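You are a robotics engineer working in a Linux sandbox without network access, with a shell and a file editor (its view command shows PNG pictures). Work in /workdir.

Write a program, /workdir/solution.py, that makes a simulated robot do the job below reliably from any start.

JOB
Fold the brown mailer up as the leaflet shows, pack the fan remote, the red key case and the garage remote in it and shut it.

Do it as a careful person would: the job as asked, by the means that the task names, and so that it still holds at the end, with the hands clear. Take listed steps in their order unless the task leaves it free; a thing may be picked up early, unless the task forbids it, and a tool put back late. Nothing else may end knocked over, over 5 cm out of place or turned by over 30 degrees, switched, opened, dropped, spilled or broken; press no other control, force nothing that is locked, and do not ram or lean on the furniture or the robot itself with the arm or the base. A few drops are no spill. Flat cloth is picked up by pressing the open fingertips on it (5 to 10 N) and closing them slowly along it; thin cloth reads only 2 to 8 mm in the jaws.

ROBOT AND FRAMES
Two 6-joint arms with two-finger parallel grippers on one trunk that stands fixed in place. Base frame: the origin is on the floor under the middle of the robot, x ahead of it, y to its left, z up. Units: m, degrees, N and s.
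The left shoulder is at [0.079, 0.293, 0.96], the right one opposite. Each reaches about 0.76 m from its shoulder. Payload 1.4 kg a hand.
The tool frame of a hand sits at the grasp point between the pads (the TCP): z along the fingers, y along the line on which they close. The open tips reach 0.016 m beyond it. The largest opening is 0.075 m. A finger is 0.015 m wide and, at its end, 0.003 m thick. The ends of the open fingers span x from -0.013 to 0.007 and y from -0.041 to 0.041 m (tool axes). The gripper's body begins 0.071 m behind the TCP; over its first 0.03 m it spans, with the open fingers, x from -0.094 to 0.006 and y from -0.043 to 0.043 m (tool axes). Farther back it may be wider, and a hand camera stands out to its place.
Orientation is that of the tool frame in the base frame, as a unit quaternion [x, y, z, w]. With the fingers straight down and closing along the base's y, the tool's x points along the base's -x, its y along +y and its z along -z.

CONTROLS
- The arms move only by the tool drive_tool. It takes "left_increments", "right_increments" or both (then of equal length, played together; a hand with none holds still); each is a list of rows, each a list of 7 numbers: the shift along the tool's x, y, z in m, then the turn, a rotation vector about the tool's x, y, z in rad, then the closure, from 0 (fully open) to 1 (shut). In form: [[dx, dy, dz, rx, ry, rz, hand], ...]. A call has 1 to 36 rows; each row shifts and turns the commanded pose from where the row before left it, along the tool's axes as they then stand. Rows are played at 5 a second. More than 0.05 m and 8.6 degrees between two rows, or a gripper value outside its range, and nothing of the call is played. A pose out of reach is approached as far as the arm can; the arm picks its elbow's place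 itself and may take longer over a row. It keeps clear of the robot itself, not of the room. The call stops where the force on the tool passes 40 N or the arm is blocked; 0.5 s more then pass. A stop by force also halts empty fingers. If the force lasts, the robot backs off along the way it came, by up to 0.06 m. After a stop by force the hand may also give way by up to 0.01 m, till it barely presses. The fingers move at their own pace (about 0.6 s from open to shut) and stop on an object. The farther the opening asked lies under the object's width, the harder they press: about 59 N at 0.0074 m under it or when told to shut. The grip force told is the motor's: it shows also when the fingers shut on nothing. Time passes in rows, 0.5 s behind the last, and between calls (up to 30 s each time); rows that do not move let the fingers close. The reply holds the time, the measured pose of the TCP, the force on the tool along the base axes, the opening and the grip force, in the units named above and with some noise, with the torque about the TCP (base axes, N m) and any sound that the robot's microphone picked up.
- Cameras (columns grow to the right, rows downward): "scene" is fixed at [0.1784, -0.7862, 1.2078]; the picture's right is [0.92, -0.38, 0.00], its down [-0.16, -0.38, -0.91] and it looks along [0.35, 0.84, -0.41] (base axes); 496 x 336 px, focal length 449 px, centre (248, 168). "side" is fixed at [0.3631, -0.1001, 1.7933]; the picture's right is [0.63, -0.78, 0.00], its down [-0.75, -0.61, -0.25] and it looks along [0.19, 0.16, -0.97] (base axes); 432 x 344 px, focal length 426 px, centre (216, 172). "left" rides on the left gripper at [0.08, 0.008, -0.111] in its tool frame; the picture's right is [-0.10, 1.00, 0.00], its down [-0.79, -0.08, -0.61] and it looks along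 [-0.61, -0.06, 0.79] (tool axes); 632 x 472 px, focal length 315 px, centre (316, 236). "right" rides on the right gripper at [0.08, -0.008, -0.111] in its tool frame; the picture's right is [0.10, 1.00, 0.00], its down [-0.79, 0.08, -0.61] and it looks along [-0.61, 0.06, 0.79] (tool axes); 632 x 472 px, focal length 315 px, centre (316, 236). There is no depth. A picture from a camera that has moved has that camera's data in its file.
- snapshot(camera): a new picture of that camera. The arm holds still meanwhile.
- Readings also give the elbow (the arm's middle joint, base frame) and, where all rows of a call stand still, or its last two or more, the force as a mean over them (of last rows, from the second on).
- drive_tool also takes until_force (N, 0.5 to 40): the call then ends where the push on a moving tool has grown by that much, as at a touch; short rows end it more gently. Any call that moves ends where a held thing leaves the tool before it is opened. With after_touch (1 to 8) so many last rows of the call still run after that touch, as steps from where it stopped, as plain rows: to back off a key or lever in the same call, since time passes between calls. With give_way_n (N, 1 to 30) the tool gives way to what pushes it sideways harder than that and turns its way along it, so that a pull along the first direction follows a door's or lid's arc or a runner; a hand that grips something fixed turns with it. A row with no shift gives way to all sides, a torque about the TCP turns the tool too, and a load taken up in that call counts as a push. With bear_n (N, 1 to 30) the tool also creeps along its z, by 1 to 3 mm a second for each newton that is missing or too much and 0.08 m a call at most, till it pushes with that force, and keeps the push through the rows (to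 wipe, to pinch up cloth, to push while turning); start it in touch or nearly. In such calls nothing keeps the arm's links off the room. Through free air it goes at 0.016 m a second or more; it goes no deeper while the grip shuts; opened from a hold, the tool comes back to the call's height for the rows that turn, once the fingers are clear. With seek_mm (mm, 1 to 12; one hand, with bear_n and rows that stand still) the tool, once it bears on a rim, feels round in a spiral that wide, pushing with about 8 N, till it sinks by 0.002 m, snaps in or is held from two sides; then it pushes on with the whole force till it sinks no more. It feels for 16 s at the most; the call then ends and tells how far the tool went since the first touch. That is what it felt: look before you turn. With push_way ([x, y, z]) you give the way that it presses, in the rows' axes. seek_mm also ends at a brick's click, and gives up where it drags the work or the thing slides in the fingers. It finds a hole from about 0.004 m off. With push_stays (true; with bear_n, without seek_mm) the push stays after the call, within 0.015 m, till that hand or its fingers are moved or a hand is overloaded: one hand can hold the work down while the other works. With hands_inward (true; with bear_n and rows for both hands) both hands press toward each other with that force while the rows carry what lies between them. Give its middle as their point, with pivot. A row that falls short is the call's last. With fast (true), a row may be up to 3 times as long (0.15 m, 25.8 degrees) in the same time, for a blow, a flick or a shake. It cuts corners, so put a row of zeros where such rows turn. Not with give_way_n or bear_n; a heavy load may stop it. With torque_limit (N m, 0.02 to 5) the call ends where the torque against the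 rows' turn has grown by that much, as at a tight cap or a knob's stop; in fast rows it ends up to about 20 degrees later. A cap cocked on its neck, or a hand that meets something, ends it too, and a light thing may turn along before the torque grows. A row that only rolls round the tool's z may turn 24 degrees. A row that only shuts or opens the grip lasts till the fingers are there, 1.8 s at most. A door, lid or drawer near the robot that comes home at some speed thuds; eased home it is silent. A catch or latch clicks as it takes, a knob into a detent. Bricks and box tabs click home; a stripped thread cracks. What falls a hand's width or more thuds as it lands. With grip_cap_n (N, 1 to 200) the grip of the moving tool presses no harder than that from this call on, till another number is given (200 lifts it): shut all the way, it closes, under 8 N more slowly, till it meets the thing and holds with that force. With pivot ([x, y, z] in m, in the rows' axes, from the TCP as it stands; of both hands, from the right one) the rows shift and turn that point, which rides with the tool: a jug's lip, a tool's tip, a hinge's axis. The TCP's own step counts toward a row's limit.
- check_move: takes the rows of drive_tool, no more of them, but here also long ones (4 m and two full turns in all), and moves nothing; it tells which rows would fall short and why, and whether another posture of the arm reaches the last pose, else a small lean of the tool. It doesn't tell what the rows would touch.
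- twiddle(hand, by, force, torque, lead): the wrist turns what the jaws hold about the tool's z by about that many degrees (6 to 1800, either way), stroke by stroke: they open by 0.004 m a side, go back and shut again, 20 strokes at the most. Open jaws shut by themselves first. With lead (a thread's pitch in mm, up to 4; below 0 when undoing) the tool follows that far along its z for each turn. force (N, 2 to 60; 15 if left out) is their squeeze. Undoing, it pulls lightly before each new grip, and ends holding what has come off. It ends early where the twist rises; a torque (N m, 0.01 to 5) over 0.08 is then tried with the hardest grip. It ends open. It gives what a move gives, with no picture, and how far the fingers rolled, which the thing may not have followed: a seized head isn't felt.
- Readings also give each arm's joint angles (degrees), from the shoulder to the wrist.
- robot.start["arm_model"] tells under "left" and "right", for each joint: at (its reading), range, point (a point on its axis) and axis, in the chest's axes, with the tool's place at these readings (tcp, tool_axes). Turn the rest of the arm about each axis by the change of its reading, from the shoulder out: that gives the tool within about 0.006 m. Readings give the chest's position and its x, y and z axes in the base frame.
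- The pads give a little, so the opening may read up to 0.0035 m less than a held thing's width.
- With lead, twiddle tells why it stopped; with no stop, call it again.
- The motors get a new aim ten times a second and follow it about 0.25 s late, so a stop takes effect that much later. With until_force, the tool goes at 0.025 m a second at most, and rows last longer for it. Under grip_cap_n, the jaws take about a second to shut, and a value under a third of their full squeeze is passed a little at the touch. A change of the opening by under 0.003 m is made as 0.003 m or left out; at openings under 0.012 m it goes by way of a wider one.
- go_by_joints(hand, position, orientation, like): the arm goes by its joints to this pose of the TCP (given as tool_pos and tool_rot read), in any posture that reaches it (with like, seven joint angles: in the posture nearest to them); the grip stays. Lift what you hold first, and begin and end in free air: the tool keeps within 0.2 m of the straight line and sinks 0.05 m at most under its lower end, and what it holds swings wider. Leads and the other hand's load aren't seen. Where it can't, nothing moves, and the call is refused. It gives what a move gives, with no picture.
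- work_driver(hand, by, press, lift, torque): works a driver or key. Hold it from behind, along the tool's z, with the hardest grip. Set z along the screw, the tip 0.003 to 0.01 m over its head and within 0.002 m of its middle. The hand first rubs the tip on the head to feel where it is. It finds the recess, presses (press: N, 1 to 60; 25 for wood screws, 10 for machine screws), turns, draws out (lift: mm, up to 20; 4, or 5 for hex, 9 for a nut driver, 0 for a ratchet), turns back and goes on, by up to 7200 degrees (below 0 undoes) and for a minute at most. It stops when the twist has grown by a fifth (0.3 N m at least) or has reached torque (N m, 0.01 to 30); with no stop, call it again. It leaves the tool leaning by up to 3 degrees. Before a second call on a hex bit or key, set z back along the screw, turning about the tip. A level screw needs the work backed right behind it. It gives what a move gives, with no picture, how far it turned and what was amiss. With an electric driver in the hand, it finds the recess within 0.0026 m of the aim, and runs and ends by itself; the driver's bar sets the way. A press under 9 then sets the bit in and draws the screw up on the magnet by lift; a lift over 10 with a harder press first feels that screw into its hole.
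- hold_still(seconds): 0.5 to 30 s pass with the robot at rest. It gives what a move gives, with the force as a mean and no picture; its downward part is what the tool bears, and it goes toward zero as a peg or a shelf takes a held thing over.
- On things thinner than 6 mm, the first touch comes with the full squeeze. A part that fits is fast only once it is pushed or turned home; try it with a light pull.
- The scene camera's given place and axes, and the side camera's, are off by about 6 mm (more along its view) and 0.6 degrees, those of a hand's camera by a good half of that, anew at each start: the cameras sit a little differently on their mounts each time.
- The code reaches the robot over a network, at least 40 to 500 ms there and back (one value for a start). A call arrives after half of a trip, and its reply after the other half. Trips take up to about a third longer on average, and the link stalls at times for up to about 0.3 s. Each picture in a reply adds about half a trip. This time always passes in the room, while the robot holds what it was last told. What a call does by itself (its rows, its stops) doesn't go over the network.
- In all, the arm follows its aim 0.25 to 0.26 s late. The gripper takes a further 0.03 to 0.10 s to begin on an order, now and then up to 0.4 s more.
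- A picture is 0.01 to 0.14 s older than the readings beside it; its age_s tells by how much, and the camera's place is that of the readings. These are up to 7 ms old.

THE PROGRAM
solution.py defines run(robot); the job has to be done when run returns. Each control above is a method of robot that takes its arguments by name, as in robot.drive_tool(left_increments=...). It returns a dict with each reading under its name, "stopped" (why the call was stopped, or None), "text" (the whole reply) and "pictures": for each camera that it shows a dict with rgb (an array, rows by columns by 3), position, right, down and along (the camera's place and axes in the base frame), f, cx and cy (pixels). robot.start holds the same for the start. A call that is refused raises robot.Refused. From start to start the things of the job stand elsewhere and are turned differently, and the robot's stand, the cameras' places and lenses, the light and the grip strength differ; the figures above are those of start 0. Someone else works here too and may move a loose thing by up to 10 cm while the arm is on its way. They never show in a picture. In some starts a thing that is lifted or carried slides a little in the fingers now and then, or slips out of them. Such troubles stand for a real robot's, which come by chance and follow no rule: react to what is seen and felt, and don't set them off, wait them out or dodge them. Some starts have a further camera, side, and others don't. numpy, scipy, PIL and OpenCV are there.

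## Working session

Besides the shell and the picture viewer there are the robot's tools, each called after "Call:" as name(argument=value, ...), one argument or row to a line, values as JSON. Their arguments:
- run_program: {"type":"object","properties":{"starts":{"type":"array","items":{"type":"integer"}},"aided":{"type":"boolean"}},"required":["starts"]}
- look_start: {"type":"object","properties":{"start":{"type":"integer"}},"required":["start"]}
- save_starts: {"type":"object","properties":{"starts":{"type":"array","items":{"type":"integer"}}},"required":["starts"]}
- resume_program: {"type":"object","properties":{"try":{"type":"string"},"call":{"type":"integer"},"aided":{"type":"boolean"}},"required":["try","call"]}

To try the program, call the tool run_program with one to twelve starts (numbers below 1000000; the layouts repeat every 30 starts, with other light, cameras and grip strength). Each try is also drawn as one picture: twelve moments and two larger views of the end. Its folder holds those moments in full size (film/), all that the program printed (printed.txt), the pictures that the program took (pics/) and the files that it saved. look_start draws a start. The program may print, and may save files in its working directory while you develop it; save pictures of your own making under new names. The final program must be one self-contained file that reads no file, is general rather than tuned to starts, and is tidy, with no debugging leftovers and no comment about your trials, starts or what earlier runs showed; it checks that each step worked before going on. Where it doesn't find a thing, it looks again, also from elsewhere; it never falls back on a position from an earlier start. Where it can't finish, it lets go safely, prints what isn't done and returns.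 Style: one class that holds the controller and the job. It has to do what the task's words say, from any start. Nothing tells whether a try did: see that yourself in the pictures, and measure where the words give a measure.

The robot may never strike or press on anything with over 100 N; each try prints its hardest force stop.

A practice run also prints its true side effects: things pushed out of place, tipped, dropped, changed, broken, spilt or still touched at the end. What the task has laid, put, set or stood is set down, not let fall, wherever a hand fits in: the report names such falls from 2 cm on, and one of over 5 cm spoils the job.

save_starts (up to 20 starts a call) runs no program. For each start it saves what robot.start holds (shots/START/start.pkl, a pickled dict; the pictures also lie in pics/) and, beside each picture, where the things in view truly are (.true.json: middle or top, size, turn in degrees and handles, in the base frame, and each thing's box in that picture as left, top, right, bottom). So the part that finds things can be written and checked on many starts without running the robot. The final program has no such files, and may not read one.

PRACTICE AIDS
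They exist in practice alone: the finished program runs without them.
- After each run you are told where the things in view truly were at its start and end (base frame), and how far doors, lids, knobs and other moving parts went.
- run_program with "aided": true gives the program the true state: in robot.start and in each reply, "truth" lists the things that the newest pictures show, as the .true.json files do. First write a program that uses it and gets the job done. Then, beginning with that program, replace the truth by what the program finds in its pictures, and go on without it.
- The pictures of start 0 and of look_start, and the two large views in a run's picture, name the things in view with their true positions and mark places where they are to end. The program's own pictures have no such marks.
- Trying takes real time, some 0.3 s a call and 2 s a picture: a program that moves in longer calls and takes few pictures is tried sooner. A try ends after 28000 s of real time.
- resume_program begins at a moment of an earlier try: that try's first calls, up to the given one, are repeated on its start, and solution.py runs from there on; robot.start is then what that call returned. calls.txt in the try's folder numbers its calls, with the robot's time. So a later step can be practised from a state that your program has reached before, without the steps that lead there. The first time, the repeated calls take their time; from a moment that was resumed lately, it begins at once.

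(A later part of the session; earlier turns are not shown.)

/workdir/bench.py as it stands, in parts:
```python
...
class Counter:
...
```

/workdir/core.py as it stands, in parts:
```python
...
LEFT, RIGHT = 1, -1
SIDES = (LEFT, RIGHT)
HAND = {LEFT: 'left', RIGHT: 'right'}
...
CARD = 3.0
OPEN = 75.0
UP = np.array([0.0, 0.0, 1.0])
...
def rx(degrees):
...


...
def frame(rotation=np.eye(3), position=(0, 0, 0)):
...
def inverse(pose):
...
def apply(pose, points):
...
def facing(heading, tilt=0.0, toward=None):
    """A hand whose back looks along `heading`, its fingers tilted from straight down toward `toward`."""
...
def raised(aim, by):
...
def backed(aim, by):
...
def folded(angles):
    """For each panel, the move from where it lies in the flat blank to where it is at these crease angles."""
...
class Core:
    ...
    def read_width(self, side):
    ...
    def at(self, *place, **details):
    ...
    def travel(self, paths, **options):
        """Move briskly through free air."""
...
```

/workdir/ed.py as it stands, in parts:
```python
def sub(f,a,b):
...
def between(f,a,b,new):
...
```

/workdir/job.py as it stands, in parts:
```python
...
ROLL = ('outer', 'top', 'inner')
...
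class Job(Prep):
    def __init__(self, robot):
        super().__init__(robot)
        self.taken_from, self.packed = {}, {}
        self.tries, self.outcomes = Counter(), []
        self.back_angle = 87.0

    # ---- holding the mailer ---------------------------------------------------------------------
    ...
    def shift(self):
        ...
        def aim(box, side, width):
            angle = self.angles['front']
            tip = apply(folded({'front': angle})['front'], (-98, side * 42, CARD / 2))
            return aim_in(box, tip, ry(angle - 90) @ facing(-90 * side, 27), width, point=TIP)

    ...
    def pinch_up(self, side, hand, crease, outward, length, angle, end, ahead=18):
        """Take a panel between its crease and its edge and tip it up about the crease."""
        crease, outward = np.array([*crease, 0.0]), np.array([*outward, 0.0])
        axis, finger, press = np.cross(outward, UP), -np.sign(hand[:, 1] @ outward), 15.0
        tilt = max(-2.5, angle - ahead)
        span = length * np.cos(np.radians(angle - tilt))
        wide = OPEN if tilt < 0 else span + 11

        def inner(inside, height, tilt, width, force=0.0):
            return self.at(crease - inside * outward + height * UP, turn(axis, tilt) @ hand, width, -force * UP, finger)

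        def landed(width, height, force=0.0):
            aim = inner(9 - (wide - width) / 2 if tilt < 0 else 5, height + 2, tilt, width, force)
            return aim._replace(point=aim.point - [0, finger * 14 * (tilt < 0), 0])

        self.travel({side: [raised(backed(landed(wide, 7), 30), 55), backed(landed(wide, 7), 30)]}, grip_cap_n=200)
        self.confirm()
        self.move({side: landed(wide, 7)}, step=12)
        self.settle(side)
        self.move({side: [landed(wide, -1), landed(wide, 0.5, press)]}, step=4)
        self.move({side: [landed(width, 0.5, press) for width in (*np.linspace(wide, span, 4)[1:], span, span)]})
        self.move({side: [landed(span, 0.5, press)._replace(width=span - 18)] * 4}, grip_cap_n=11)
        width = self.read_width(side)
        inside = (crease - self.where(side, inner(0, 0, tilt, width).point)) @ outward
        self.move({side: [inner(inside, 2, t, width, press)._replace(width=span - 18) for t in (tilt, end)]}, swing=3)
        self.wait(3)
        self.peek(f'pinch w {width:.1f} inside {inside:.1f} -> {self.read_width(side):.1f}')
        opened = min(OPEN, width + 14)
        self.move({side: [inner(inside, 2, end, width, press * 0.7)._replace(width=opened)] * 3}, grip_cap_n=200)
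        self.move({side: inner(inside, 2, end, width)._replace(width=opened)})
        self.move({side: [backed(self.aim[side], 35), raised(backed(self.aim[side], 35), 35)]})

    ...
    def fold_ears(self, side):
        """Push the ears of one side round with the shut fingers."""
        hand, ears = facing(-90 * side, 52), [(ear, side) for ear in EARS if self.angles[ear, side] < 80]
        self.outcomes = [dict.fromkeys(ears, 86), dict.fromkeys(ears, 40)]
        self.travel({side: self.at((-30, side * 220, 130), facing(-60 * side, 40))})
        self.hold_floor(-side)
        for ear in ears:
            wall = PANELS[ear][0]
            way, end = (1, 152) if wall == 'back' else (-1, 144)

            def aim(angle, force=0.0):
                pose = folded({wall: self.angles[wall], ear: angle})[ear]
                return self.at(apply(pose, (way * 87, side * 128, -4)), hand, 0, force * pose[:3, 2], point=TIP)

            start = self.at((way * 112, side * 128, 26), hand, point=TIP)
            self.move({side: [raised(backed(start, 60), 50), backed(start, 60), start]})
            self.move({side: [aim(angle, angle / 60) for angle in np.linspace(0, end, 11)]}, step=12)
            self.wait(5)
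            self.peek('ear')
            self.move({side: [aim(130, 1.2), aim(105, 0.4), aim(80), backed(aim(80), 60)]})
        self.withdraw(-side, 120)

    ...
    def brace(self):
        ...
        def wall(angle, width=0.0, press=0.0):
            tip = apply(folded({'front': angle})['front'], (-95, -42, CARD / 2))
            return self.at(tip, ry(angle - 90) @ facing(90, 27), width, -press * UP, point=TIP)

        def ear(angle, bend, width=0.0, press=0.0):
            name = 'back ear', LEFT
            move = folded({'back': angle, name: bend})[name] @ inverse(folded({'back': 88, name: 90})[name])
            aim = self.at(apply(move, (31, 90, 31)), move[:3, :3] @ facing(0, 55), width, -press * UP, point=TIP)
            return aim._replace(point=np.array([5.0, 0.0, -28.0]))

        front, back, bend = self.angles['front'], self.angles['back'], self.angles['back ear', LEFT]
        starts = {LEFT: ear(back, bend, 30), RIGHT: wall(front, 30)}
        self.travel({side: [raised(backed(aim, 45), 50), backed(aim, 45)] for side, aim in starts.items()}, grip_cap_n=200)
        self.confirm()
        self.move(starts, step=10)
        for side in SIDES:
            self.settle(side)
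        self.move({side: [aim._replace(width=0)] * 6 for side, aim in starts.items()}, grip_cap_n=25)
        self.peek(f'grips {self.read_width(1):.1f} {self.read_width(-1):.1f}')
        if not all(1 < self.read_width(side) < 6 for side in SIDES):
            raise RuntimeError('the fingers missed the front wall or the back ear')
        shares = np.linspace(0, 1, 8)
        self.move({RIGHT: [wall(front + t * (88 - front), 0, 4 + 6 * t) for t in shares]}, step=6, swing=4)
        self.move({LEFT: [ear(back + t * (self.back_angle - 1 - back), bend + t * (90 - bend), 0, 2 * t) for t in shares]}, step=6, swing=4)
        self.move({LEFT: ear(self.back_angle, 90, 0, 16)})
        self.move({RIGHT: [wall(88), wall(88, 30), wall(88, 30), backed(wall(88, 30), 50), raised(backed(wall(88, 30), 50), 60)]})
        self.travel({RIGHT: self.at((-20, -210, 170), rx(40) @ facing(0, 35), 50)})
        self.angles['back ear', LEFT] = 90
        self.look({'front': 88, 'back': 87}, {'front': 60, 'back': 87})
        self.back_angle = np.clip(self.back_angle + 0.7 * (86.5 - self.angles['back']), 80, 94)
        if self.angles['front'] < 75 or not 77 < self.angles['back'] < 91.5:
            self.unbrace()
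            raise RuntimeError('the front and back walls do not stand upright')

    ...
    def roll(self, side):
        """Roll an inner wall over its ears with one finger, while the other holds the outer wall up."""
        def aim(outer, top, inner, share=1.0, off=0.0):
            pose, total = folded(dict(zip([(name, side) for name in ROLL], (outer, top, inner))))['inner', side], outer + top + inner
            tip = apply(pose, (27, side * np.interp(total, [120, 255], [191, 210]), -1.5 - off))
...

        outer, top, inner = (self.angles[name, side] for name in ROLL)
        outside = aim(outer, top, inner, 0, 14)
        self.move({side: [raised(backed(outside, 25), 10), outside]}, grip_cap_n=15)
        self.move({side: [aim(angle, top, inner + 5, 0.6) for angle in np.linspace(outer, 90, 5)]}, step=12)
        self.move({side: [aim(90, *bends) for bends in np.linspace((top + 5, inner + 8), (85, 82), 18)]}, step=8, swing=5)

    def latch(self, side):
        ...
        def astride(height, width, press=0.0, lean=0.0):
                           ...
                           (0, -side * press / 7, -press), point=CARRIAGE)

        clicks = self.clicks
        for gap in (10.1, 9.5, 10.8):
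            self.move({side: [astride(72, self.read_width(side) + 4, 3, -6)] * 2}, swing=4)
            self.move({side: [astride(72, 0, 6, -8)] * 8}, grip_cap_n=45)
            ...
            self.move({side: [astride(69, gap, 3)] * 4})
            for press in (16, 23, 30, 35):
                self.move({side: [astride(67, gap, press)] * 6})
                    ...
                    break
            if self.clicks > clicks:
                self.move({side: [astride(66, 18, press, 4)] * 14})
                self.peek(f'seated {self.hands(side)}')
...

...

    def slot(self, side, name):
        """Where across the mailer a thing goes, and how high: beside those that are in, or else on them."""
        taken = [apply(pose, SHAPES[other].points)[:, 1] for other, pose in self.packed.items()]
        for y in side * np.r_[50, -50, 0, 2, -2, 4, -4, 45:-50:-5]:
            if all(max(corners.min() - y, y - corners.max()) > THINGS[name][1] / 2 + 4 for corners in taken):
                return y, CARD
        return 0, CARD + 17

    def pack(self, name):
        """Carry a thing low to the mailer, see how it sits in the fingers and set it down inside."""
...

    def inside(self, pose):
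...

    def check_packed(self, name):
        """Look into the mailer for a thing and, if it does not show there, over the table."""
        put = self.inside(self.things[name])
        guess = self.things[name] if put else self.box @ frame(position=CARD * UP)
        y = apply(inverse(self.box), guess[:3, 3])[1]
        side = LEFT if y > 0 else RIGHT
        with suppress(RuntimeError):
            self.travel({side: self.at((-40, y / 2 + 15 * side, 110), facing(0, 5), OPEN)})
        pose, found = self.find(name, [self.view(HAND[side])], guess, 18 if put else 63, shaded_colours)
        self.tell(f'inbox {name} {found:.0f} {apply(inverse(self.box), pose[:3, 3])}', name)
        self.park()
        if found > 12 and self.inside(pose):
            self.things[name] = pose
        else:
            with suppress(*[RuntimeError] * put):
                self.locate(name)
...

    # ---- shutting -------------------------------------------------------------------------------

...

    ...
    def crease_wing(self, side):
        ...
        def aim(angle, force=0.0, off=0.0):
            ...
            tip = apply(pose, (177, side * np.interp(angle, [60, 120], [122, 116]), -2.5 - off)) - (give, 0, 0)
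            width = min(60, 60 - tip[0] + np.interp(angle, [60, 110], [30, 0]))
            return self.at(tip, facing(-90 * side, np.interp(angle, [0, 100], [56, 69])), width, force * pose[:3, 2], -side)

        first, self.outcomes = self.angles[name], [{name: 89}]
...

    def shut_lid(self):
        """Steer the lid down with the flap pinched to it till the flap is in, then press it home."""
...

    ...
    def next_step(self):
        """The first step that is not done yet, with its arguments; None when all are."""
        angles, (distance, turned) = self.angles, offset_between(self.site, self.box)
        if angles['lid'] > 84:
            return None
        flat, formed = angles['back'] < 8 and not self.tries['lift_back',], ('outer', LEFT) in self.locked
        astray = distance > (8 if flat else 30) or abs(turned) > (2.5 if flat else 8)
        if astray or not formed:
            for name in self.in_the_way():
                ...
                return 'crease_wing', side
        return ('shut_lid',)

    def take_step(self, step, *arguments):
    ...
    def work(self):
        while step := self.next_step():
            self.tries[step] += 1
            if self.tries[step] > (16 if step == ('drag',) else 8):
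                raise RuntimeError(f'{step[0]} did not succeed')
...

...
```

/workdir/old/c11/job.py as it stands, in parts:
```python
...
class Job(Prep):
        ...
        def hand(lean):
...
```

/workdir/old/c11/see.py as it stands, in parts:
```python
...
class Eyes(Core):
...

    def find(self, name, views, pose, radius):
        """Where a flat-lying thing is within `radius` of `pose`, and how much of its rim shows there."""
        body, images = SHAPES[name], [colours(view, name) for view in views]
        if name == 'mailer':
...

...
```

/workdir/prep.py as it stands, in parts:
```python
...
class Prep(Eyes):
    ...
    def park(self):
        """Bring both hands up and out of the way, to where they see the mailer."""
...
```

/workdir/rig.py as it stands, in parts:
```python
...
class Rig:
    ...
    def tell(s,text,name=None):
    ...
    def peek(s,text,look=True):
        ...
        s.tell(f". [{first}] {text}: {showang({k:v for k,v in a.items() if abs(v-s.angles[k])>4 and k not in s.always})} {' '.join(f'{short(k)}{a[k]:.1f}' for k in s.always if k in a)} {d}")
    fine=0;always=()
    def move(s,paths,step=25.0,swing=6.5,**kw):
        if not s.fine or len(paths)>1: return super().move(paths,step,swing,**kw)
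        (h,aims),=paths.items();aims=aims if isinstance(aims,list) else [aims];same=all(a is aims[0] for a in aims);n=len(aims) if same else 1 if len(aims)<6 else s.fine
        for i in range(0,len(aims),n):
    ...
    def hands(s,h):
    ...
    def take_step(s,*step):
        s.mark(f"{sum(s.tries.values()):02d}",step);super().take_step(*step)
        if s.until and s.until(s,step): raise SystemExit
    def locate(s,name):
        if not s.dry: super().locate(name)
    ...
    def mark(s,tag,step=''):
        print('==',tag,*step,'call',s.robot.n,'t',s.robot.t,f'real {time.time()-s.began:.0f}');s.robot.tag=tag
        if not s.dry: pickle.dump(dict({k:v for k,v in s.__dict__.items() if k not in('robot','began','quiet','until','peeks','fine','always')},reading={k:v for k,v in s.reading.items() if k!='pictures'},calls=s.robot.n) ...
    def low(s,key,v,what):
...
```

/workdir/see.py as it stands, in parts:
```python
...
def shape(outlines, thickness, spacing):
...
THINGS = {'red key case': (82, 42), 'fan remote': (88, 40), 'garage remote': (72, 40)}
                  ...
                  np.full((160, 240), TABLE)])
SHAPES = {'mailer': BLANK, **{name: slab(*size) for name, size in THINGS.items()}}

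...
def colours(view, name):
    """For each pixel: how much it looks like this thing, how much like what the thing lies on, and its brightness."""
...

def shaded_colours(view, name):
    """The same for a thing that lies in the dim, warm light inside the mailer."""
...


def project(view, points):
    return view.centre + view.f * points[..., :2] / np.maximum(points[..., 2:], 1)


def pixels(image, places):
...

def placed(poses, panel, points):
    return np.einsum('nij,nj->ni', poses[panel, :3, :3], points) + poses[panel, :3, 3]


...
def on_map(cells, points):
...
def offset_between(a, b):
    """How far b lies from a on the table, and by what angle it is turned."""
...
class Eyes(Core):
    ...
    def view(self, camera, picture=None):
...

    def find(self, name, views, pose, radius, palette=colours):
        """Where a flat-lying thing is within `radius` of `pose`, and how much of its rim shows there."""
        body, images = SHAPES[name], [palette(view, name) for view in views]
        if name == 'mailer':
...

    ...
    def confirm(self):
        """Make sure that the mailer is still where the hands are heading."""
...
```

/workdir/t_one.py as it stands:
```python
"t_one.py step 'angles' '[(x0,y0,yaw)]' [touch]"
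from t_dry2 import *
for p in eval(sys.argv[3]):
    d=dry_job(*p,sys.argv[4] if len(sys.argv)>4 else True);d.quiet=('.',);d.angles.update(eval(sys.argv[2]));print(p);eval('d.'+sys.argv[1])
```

View /workdir/v/a.png

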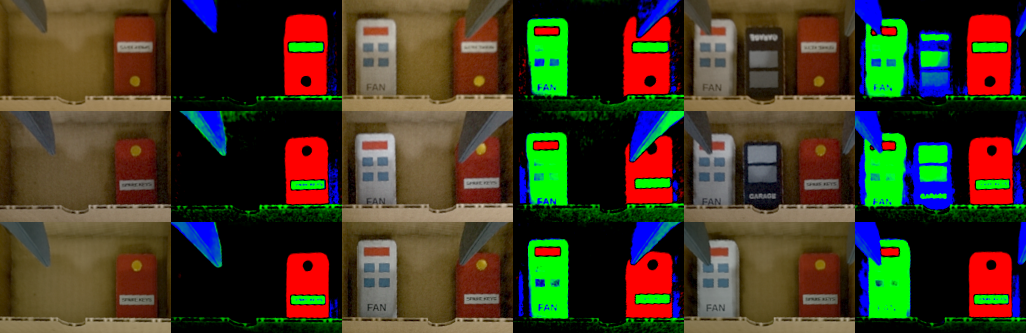

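```bash
cd /workdir && cat > /tmp/e.py <<'EOF'
import sys,re; sys.path.insert(0,'/workdir')
from ed import *
between('see.py',"def shaded_colours","def project(view","")
sub('see.py',"def find(self, name, views, pose, radius, palette=colours):","def find(self, name, views, pose, radius):")
sub('see.py',"SHAPES[name], [palette(view, name) for","SHAPES[name], [colours(view, name) for")
sub('see.py',"SHAPES = {","FLOOR = np.dstack([*np.meshgrid(np.arange(-38, 44), np.arange(-78, 79), indexing='ij'), np.full((82, 157), 18)])\nSHAPES = {")
sub('see.py',"def placed(poses",'''def contents(view, box):
    """The square millimetres of the mailer's floor on which something lies."""
    red, blue, light = np.moveaxis(pixels(view.tint, project(view, apply(inverse(view.pose) @ box, FLOOR))), 2, 0)
    card = (2.53 * red - 1.62 * blue > 0.8) & (red < 0.75) & (light > -2.1)
    return cv2.blur(card.astype(np.float32), (9, 9)) < 0.45


def placed(poses''')
between('job.py',"    def slot(self","    def pack(self",'''    def slot(self, side, name):
        """Where across the mailer a thing goes, and how high: beside those that are in, or else on them."""
        taken = FLOOR[0, self.filled.mean(0) > 0.3, 1]
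        for y in side * np.r_[50, -50, 0, 2, -2, 4, -4, 45:-50:-5]:
            if np.abs(taken - y).min(initial=99) > THINGS[name][1] / 2 + 2:
                return y, CARD
        return 0, CARD + 17

''')
between('job.py',"    def check_packed","    # ---- shutting",'''    def check_packed(self, name):
        """See whether the mailer's contents have grown and, if not, where on the table the thing is."""
        with suppress(RuntimeError):
            self.travel({RIGHT: self.at((-40, -5, 150), facing(0, 5), OPEN)})
        before, self.filled = self.filled, contents(self.view(HAND[RIGHT]), self.box)
        self.tell(f'inbox {name} {self.filled.sum()} ' + ''.join('.#'[int(v)] for v in self.filled.mean(0)[::4] > 0.3), name)
        self.park()
        if self.filled.sum() < before.sum() + 1300:
            with suppress(*[RuntimeError] * self.inside(self.things[name])):
                self.locate(name)
            if not self.inside(self.things[name]):
                return
        self.packed.append(name)

''')
sub('job.py',"self.taken_from, self.packed = {}, {}","self.taken_from, self.packed, self.filled = {}, [], np.zeros(FLOOR.shape[:2], bool)")
sub('prep.py',"< 16)\n","< 16)\n        self.open_table &= self.bare\n")
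sub('rig.py',"    def locate(s,name):","    def check_packed(s,name):\n        s.packed.append(name) if s.dry else super().check_packed(name)\n    def locate(s,name):")
between('t_inbox.py',"        o=[]",None,'''        f=contents(v,d.box);print(run,name[:3],f.sum(),f[:45].sum(),''.join('.#'[int(v)] for v in f[:45].mean(0)[::3]>.3),on_map(d.bare,np.array([737,200,0])))
''')
EOF
python /tmp/e.py; python t_inbox.py 094_9 094_15 094_22; python zoom.py 093_4 "[66,67,68,69]" 4 220 "[100,0,30]"
```

```text
094_9 red 4552 2577 ###################................................## True
094_9 fan 7218 3926 ###################..................###########..### True
094_9 gar 10875 6413 ######################################.#############. True
094_15 red 4261 2556 ##################.................................## True
094_15 fan 7001 4343 ##################...................################ True
094_15 gar 10146 7003 ##################################################### True
094_22 red 4073 2521 #################..................................## False
094_22 fan 7240 4560 ##################...................################ False
094_22 fan 7178 4502 ##################...................################ False
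```

View /workdir/v/a.png

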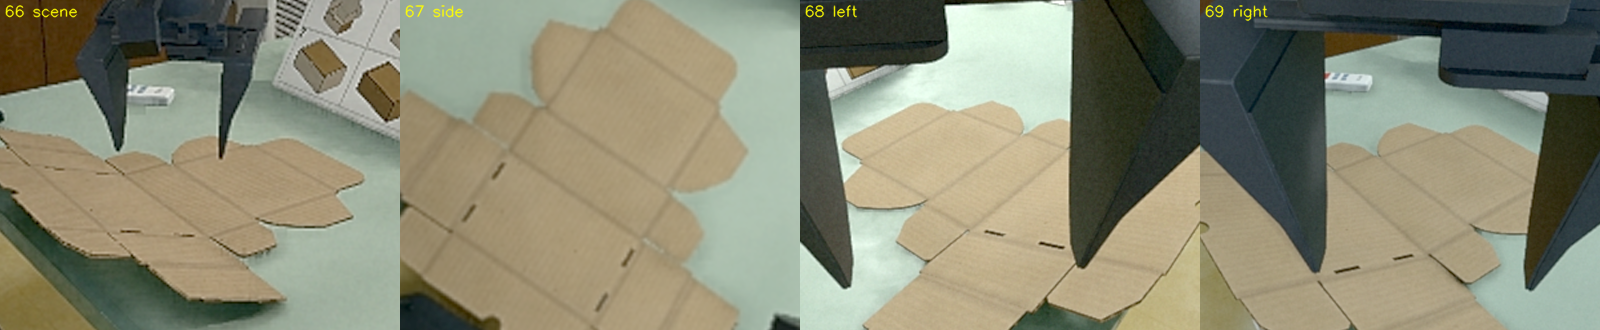

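```bash
cd /workdir && mkdir -p old/c12a && cp core.py see.py prep.py job.py rig.py old/c12a/
cat > /tmp/e.py <<'EOF'
import sys,re; sys.path.insert(0,'/workdir')
from ed import *
sub('see.py',"np.arange(-78, 79), indexing='ij'), np.full((82, 157), 18)","np.arange(-72, 73), indexing='ij'), np.full((82, 145), 18)")
between('job.py',"        for y in side * np.r_[50","    def pack(self","""        half = THINGS[name][1] / 2
        places = side * np.r_[50, -50, 48:-50:-2]
        room = np.abs(taken - places[:, None]).min(1, initial=half + 7)
        return (places[room.argmax()], CARD) if room.max() > half - 2 else (0, CARD + 17)

""")
sub('job.py',"taken = FLOOR[0, self.filled.mean(0) > 0.3, 1]\n        half = THINGS[name][1] / 2\n","taken, half = FLOOR[0, self.filled.mean(0) > 0.3, 1], THINGS[name][1] // 2\n")
# pinch
sub('job.py',"-np.sign(hand[:, 1] @ outward), 15.0","-np.sign(hand[:, 1] @ outward), 20.0")
sub('job.py',"        tilt = max(-2.5, angle - ahead)\n","        tilt = max((-2.5, -4.0, -2.5, -1.0, -5.5)[self.attempt % 5], angle - ahead)\n")
sub('job.py',"aim = inner(9 - (wide - width) / 2 if","aim = inner(8 - (wide - width) / 2 if")
sub('job.py',"""for width in (*np.linspace(wide, span, 4)[1:], span, span)]})
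        self.move({side: [landed(span, 0.5, press)._replace""","""for width in (*np.linspace(wide, snug, 4)[1:], snug, snug)]})
        self.move({side: [landed(snug, 0.5, press)._replace""")
sub('job.py',"        wide = OPEN if tilt < 0 else span + 11\n","        wide, snug = OPEN if tilt < 0 else span + 11, span - 3.5\n")
between('job.py',"        opened = min(OPEN, width + 14)","        self.move({side: [backed(self.aim[side], 35)","""        rest, opened = max(tilt, 0.65 * (end - 12)), min(OPEN, width + 12)
        self.move({side: inner(inside, 2, rest, width, press / 2)._replace(width=span - 18)}, swing=3)
        self.move({side: [inner(inside, 2, rest, width, 4)._replace(width=opened)] * 3}, grip_cap_n=200)
        self.move({side: inner(inside, 2, rest, width)._replace(width=opened)})
""")
sub('job.py',"self.tries, self.outcomes = Counter(), []\n        self.back_angle = 87.0\n","self.tries, self.attempt, self.outcomes = Counter(), 0, []\n        self.brace_angle = 90.5\n")
sub('job.py',"""            self.tries[step] += 1
            if self.tries[step] > (16 if step == ('drag',) else 8):""","""            self.attempt = self.tries[step]
            self.tries[step] += 1
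            if self.attempt == (24 if step[0] in ('drag', 'shift') else 12):""")
# brace
sub('job.py',"inverse(folded({'back': 88, name: 90})[name])","inverse(folded({'back': upright, name: 90})[name])")
sub('job.py',"        front, back, bend = self.angles['front'], self.angles['back'], self.angles['back ear', LEFT]\n","        front, back, bend, upright = self.angles['front'], self.angles['back'], self.angles['back ear', LEFT], self.brace_angle\n")
sub('job.py',"(self.back_angle - 1 - back)","(upright - 2 - back)")
sub('job.py',"ear(self.back_angle, 90, 0, 16)","ear(upright - 1, 90, 0, 16)")
sub('job.py',"self.back_angle = np.clip(self.back_angle + 0.7 * (86.5 - self.angles['back']), 80, 94)","self.brace_angle = np.clip(upright + 0.8 * (87 - self.angles['back']), 84, 97)")
sub('job.py',"not 77 < self.angles['back'] < 91.5","not 82.5 - self.attempt < self.angles['back'] < 91 + self.attempt / 2")
sub('job.py',"(-95, -42, CARD / 2)","(-95, -26, CARD / 2)")
sub('job.py',"(-98, side * 42, CARD / 2)","(-98, side * 26, CARD / 2)")
sub('job.py',"(1, 152) if wall == 'back' else (-1, 144)","(1, 157) if wall == 'back' else (-1, 152)")
# roll
between('job.py',"""        outer, top, inner = (self.angles[name, side] for name in ROLL)
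        outside""","        self.move({side: [aim(90, *bends)",'''        def cupped(outer, push=0.0, off=0.0):
            pose = folded({('outer', side): outer})['outer', side]
            return self.at(apply(pose, (27, side * 143, -1.5 - off)), rx(-min(55, 115 - outer) * side) @ facing(0, 44),
                           OPEN, push * pose[:3, 2], side)

        outer, top, inner = (self.angles[name, side] for name in ROLL)
        if top + inner < 85:
            outside, way = aim(outer, top, inner, 0, 14), [aim(angle, top, inner + 5, 0.6) for angle in np.linspace(outer, 90, 5)]
        else:
            outside, way = cupped(outer, 0, 10), [cupped(angle, angle / 30) for angle in np.linspace(outer, 90, 6)]
        self.move({side: [raised(backed(outside, 55), 10), outside]}, grip_cap_n=15)
        self.move({side: way}, step=12)
''')
# latch
between('job.py',"        for gap in (10.1, 9.5, 10.8):","            self.move({side: [astride(72, self.read_width(side) + 4","        for gap in (9.9, 11.0, 9.4):\n")
between('job.py',"            for press in (16, 23, 30, 35):","            if self.clicks > clicks:\n                self.move({side: [astride(66","""            most = 35
            for press, width in ((16, gap), (23, gap), (30, gap), (35, gap), (30, 14), (30, 0), (30, 14), (35, 10.3)):
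                press = min(press, most)
                self.move({side: [astride(67, self.aim[side].width, press)] + [astride(67, width, press)] * 6})
                self.peek(f'press {press} {self.hands(side)}')
                if self.clicks > clicks:
                    break
                if np.linalg.norm(self.reading[HAND[side] + '_force']) > 31:
                    most = press
""")
# site, seat
sub('job.py',"""        astray = distance > (8 if flat else 30) or abs(turned) > (2.5 if flat else 8)
""","""        if angles['front'] > 36:
            self.site = frame(position=np.maximum(self.site[:3, 3], (410, -99, 0)))
        astray = distance > (8 if flat else 28) or abs(turned) > (2.5 if flat else 7) or abs(self.box[0, 3] - self.site[0, 3]) > 17
""")
sub('job.py',"""        angles, (distance, turned) = self.angles, offset_between(self.site, self.box)
""","""        angles = self.angles
""")
sub('job.py',"        astray = distance >","        distance, turned = offset_between(self.site, self.box)\n        astray = distance >")
sub('job.py',"        return ('shut_lid',)\n","        return ('shut_lid',) if self.tries['seat_walls',] else ('seat_walls',)\n")
sub('job.py',"    def shut_lid(self):",'''    def seat_walls(self):
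        """Press both side walls into their slots once more, since holding them lifts them a little."""
        def aim(side, height, press=0.0):
            return self.at((-27, side * 86, height), facing(-90 * side, 66), 0, -press * UP, point=(5, 0, -6))

        self.travel({side: [backed(aim(side, 110), 60), aim(side, 90)] for side in SIDES}, grip_cap_n=200)
        self.confirm()
        self.move({side: [aim(side, 66)] + [aim(side, 66, 15)] * 8 + [aim(side, 66), aim(side, 90)] for side in SIDES}, step=6)
        self.travel({side: backed(aim(side, 110), 60) for side in SIDES})

    def shut_lid(self):''')
sub('job.py',"np.interp(angle, [0, 100], [56, 69])), width, force * pose[:3, 2], -side)","np.interp(angle, [0, 100], [56, 69])), width, force * way, -side)")
sub('job.py',"            width = min(60, 60 - tip[0] + np.interp(angle, [60, 110], [30, 0]))\n","            width = min(60, 60 - tip[0] + np.interp(angle, [60, 110], [30, 0]))\n            way = pose[:3, 2] - (0, (side == LEFT) * side * np.interp(angle, [5, 30, 80, 110], [0, 1, 1, 0]), 0)\n")
sub('rig.py',"s.mark(f\"{sum(s.tries.values()):02d}\",step);","s.mark(f\"{sum(s.tries.values()):02d}\",step);s.fine=s.fines.get(step[0],0);")
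sub('rig.py',"    fine=0;always=()","    fine=0;always=();fines={}")
sub('rig.py',"'fine','always')","'fine','fines','always')")
sub('rig.py',"        if not s.fine or len(paths)>1:","        if not s.fine or len(paths)>1 or (s.fine<0 and not any(isinstance(p,list) and len(p)>8 for p in paths.values())):")
sub('rig.py',"1 if len(aims)<6 else s.fine","1 if len(aims)<6 else abs(s.fine)")
EOF
python /tmp/e.py && python t_dry2.py "(406,-15,0)" 2>&1 | grep -v -E "hover|held|inbox" | cut -c1-60 | sed 's/ call.*//' | tr '\n' ';'; echo; F="**{n:90 for s in SIDES for n in Job.held_by(s)}"; python t_one.py "seat_walls()" "{$F,'flap':87,('wing',1):89,('wing',-1):89}" "[(393,-15,6),(427,10,-7),(395,-40,-7)]" touch | cut -c1-200;  python t_one.py "roll_side(-1)" "{'front':60,'back':60,**{(e,s):85 for e in EARS for s in SIDES},**{('outer',s):44 for s in SIDES},('inner',1):22,('top',-1):39,('inner',-1):72}" "[(395,-15,0)]" touch | cut -c1-200 | head -9; python t_one.py "roll_side(1)" "{$F,('outer',1):50,('top',1):39,('inner',1):72}" "[(395,0,5),(425,-35,-6)]"
```

```text
== 01 lift_back;== 02 raise_back;== 03 lift_front;== 04 raise_front;== 05 fold_ears 1;== 06 fold_ears -1;== 07 lift_side -1;== 08 lift_side 1;== 09 raise_side -1;== 10 raise_side 1;== 11 roll_side -1;== 12 roll_side 1;== 13 pack red key case;== 14 pack fan remote;== 15 pack garage remote;== 16 bend_flap;== 17 crease_flap;== 18 crease_wing -1;== 19 crease_wing 1;== 20 seat_walls;== 21 shut_lid;
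(393, -15, 6)
  WARN 3 touch l LT 2 fing-1; touch l LI 2 fing-1; touch r RT 2 fing-1; touch r RI 2 fing-1
(427, 10, -7)
  WARN 3 touch l LT 2 fing-1; touch l LI 2 fing-1; touch r RT 2 fing-1; touch r RI 2 fing-1
(395, -40, -7)
  WARN 3 touch l LT 2 fing-1; touch l LI 2 fing-1; touch r RT 2 fing-1; touch r RI 2 fing-1
(395, -15, 0)
  WARN 4 touch l LBE -1 fing-1; touch r FW -1 fing-1
  WARN 5 touch l LBE -1 fing-1; touch r FW -1 fing-1
  WARN 6 touch l LBE -1 fing-1
  WARN 7 touch l LBE 0 fing+1
  WARN 8 touch l LBE 0 fing+1; touch r FW -0 fing+1
  WARN 9 touch l LBE 0 fing+1
  WARN 10 touch l LBE -1 fing-1
  WARN 11 touch l LBE -1 fing-1; touch r RO -0 fing-1; touch r RT -1 fing-1; touch r RI -1 fing-1
(395, 0, 5)
(425, -35, -6)
```

```bash
cd /workdir && ls -la && wc -l core.py see.py prep.py job.py rig.py build.py dev_whole.py && cat dev_whole.py && cat build.py && df -h . | tail -1
```

```text
total 388
drwxr-xr-x   9 agent agent  4096 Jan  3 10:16 .
drwxr-xr-x  22 root  root   4096 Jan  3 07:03 ..
drwxr-xr-x   2 agent agent  4096 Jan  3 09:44 __pycache__
-rw-r--r--   1 agent agent  8649 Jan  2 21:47 bench.py
-rw-r--r--   1 agent agent  1224 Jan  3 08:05 build.py
-rw-r--r--   1 agent agent  1720 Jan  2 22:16 chk.py
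-rw-r--r--   1 agent agent  1762 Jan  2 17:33 col.py
-rw-r--r--   1 agent agent  1381 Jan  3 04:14 colstat.py
-rw-r--r--   1 agent agent  1039 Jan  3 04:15 colstat2.py
-rw-r--r--   1 agent agent 19111 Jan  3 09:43 core.py
-rw-r--r--   1 agent agent   539 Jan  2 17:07 crop.py
-rw-r--r--   1 agent agent  3013 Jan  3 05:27 design.py
-rw-r--r--   1 agent agent  4105 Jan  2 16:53 dev.py
-rw-r--r--   1 agent agent  4123 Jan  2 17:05 dev2.py
-rw-r--r--   1 agent agent   189 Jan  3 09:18 dev_whole.py
-rw-r--r--   1 agent agent   282 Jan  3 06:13 ed.py
-rw-r--r--   1 agent agent  3022 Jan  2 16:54 fit0.py
-rw-r--r--   1 agent agent  1404 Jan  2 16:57 fit1.py
-rw-r--r--   1 agent agent  2421 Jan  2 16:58 fit2.py
-rw-r--r--   1 agent agent  1493 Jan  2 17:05 fit3.py
-rw-r--r--   1 agent agent  2299 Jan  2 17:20 fitcol.py
-rw-r--r--   1 agent agent 30642 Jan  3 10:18 job.py
-rw-r--r--   1 agent agent  7767 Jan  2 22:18 job_old1.py
-rw-r--r--   1 agent agent 19187 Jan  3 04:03 job_v2.py
-rw-r--r--   1 agent agent  1577 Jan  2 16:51 kin.py
-rw-r--r--   1 agent agent     5 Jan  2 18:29 log.pkl
-rw-r--r--   1 agent agent   575 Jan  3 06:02 logs.py
-rw-r--r--   1 agent agent  1126 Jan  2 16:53 mont.py
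drwxr-xr-x   4 agent agent  4096 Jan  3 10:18 old
drwxr-xr-x   2 agent agent  4096 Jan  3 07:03 pics
-rw-r--r--   1 agent agent   714 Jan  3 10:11 pinchstat.py
-rw-r--r--   1 agent agent   699 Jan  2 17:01 plot.py
-rw-r--r--   1 agent agent   929 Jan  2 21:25 pm.py
-rw-r--r--   1 agent agent 18259 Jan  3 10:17 prep.py
-rw-r--r--   1 agent agent  1704 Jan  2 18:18 prim.py
-rw-r--r--   1 agent agent   862 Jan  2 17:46 reach.py
-rw-r--r--   1 agent agent  8998 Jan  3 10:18 rig.py
drwxr-xr-x 114 agent agent  4096 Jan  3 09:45 runs
-rw-r--r--   1 agent agent  1918 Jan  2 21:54 s1.py
-rw-r--r--   1 agent agent 16879 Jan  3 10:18 see.py
drwxr-xr-x  72 agent agent  4096 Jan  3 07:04 shots
-rwxr-xr-x   1 agent agent   409 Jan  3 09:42 sm.sh
-rw-r--r--   1 agent agent   189 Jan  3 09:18 solution.py
drwxr-xr-x   3 agent agent  4096 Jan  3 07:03 start0
-rw-r--r--   1 agent agent  2850 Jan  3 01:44 steps.py
-rw-r--r--   1 agent agent   845 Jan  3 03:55 t1.py
-rw-r--r--   1 agent agent   459 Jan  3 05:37 t_dry1.py
-rw-r--r--   1 agent agent   551 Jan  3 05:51 t_dry2.py
-rw-r--r--   1 agent agent  1312 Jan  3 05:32 t_edge.py
-rw-r--r--   1 agent agent  1888 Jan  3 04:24 t_find.py
-rw-r--r--   1 agent agent  1082 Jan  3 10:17 t_inbox.py
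-rw-r--r--   1 agent agent  1016 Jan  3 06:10 t_item.py
-rw-r--r--   1 agent agent  1609 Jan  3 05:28 t_lay.py
-rw-r--r--   1 agent agent   583 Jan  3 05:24 t_maps.py
-rw-r--r--   1 agent agent   239 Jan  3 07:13 t_one.py
-rw-r--r--   1 agent agent  1308 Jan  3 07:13 t_pad.py
-rw-r--r--   1 agent agent  1184 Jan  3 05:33 t_pick.py
-rw-r--r--   1 agent agent  1357 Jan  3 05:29 t_range.py
-rw-r--r--   1 agent agent   658 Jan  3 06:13 t_range2.py
-rw-r--r--   1 agent agent  2818 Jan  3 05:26 t_track.py
-rw-r--r--   1 agent agent   607 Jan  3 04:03 top.py
-rwxr-xr-x   1 agent agent   318 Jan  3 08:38 tr.sh
drwxr-xr-x   2 agent agent  4096 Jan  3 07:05 v
-rw-r--r--   1 agent agent  1048 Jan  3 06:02 zoom.py
  401 core.py
  317 see.py
  323 prep.py
  549 job.py
  129 rig.py
   17 build.py
    3 dev_whole.py
 1739 total
import sys; sys.path.insert(0,'/workdir')
from rig import *
def run(robot): trial(robot,whole,peeks=1,until=lambda d,step:d.tries[step]>=(7 if step[0][:4] in('lift','drag','shif') else 4))
"merge core+see+prep+job into one self-contained file: build.py [out]"
import re,sys,ast
def parts(f):
    s=open('/workdir/'+f).read();s=re.sub(r'^from (core|see|prep) import \*\n+','',s,flags=re.M)
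    i=s.index('\nclass ');j=s.index('\n',i+1);return s[:i].strip('\n'),s[j+1:].rstrip('\n')
heads,bodies=zip(*map(parts,('core.py','see.py','prep.py','job.py')))
init=[];rest=[]
for b in bodies:
    m=re.match(r'    def __init__\(self, robot\):\n((?:        .*\n)+)\n',b)
    if m: init+=[l for l in m.group(1).split('\n') if l and 'super()' not in l];b=b[m.end():]
    rest.append(b)
body='\n\n'.join(rest)+'\n'
body=re.sub(r'    def note_\w+\(.*\n        pass\n\n','',body)
body=re.sub(r'^ +self\.(tell|peek|note_\w+)\(.*\n','',body,flags=re.M)
out='\n\n\n'.join(heads)+'\n\n\nclass MailerPacker:\n    """Leads both arms by sight and touch through the steps of the leaflet."""\n\n    def __init__(self, robot):\n'+'\n'.join(init)+'\n\n'+body+'\n\ndef run(robot):\n    MailerPacker(robot).perform()\n'
ast.parse(out);assert not re.search(r'\.(tell|peek|hands)\(',out)
open(sys.argv[1] if len(sys.argv)>1 else '/workdir/solution.py','w').write(out);print(len(out.split('\n')),'lines, longest',max(map(len,out.split('\n'))))
/dev/vda        252G  4.1G   78G   6% /
```

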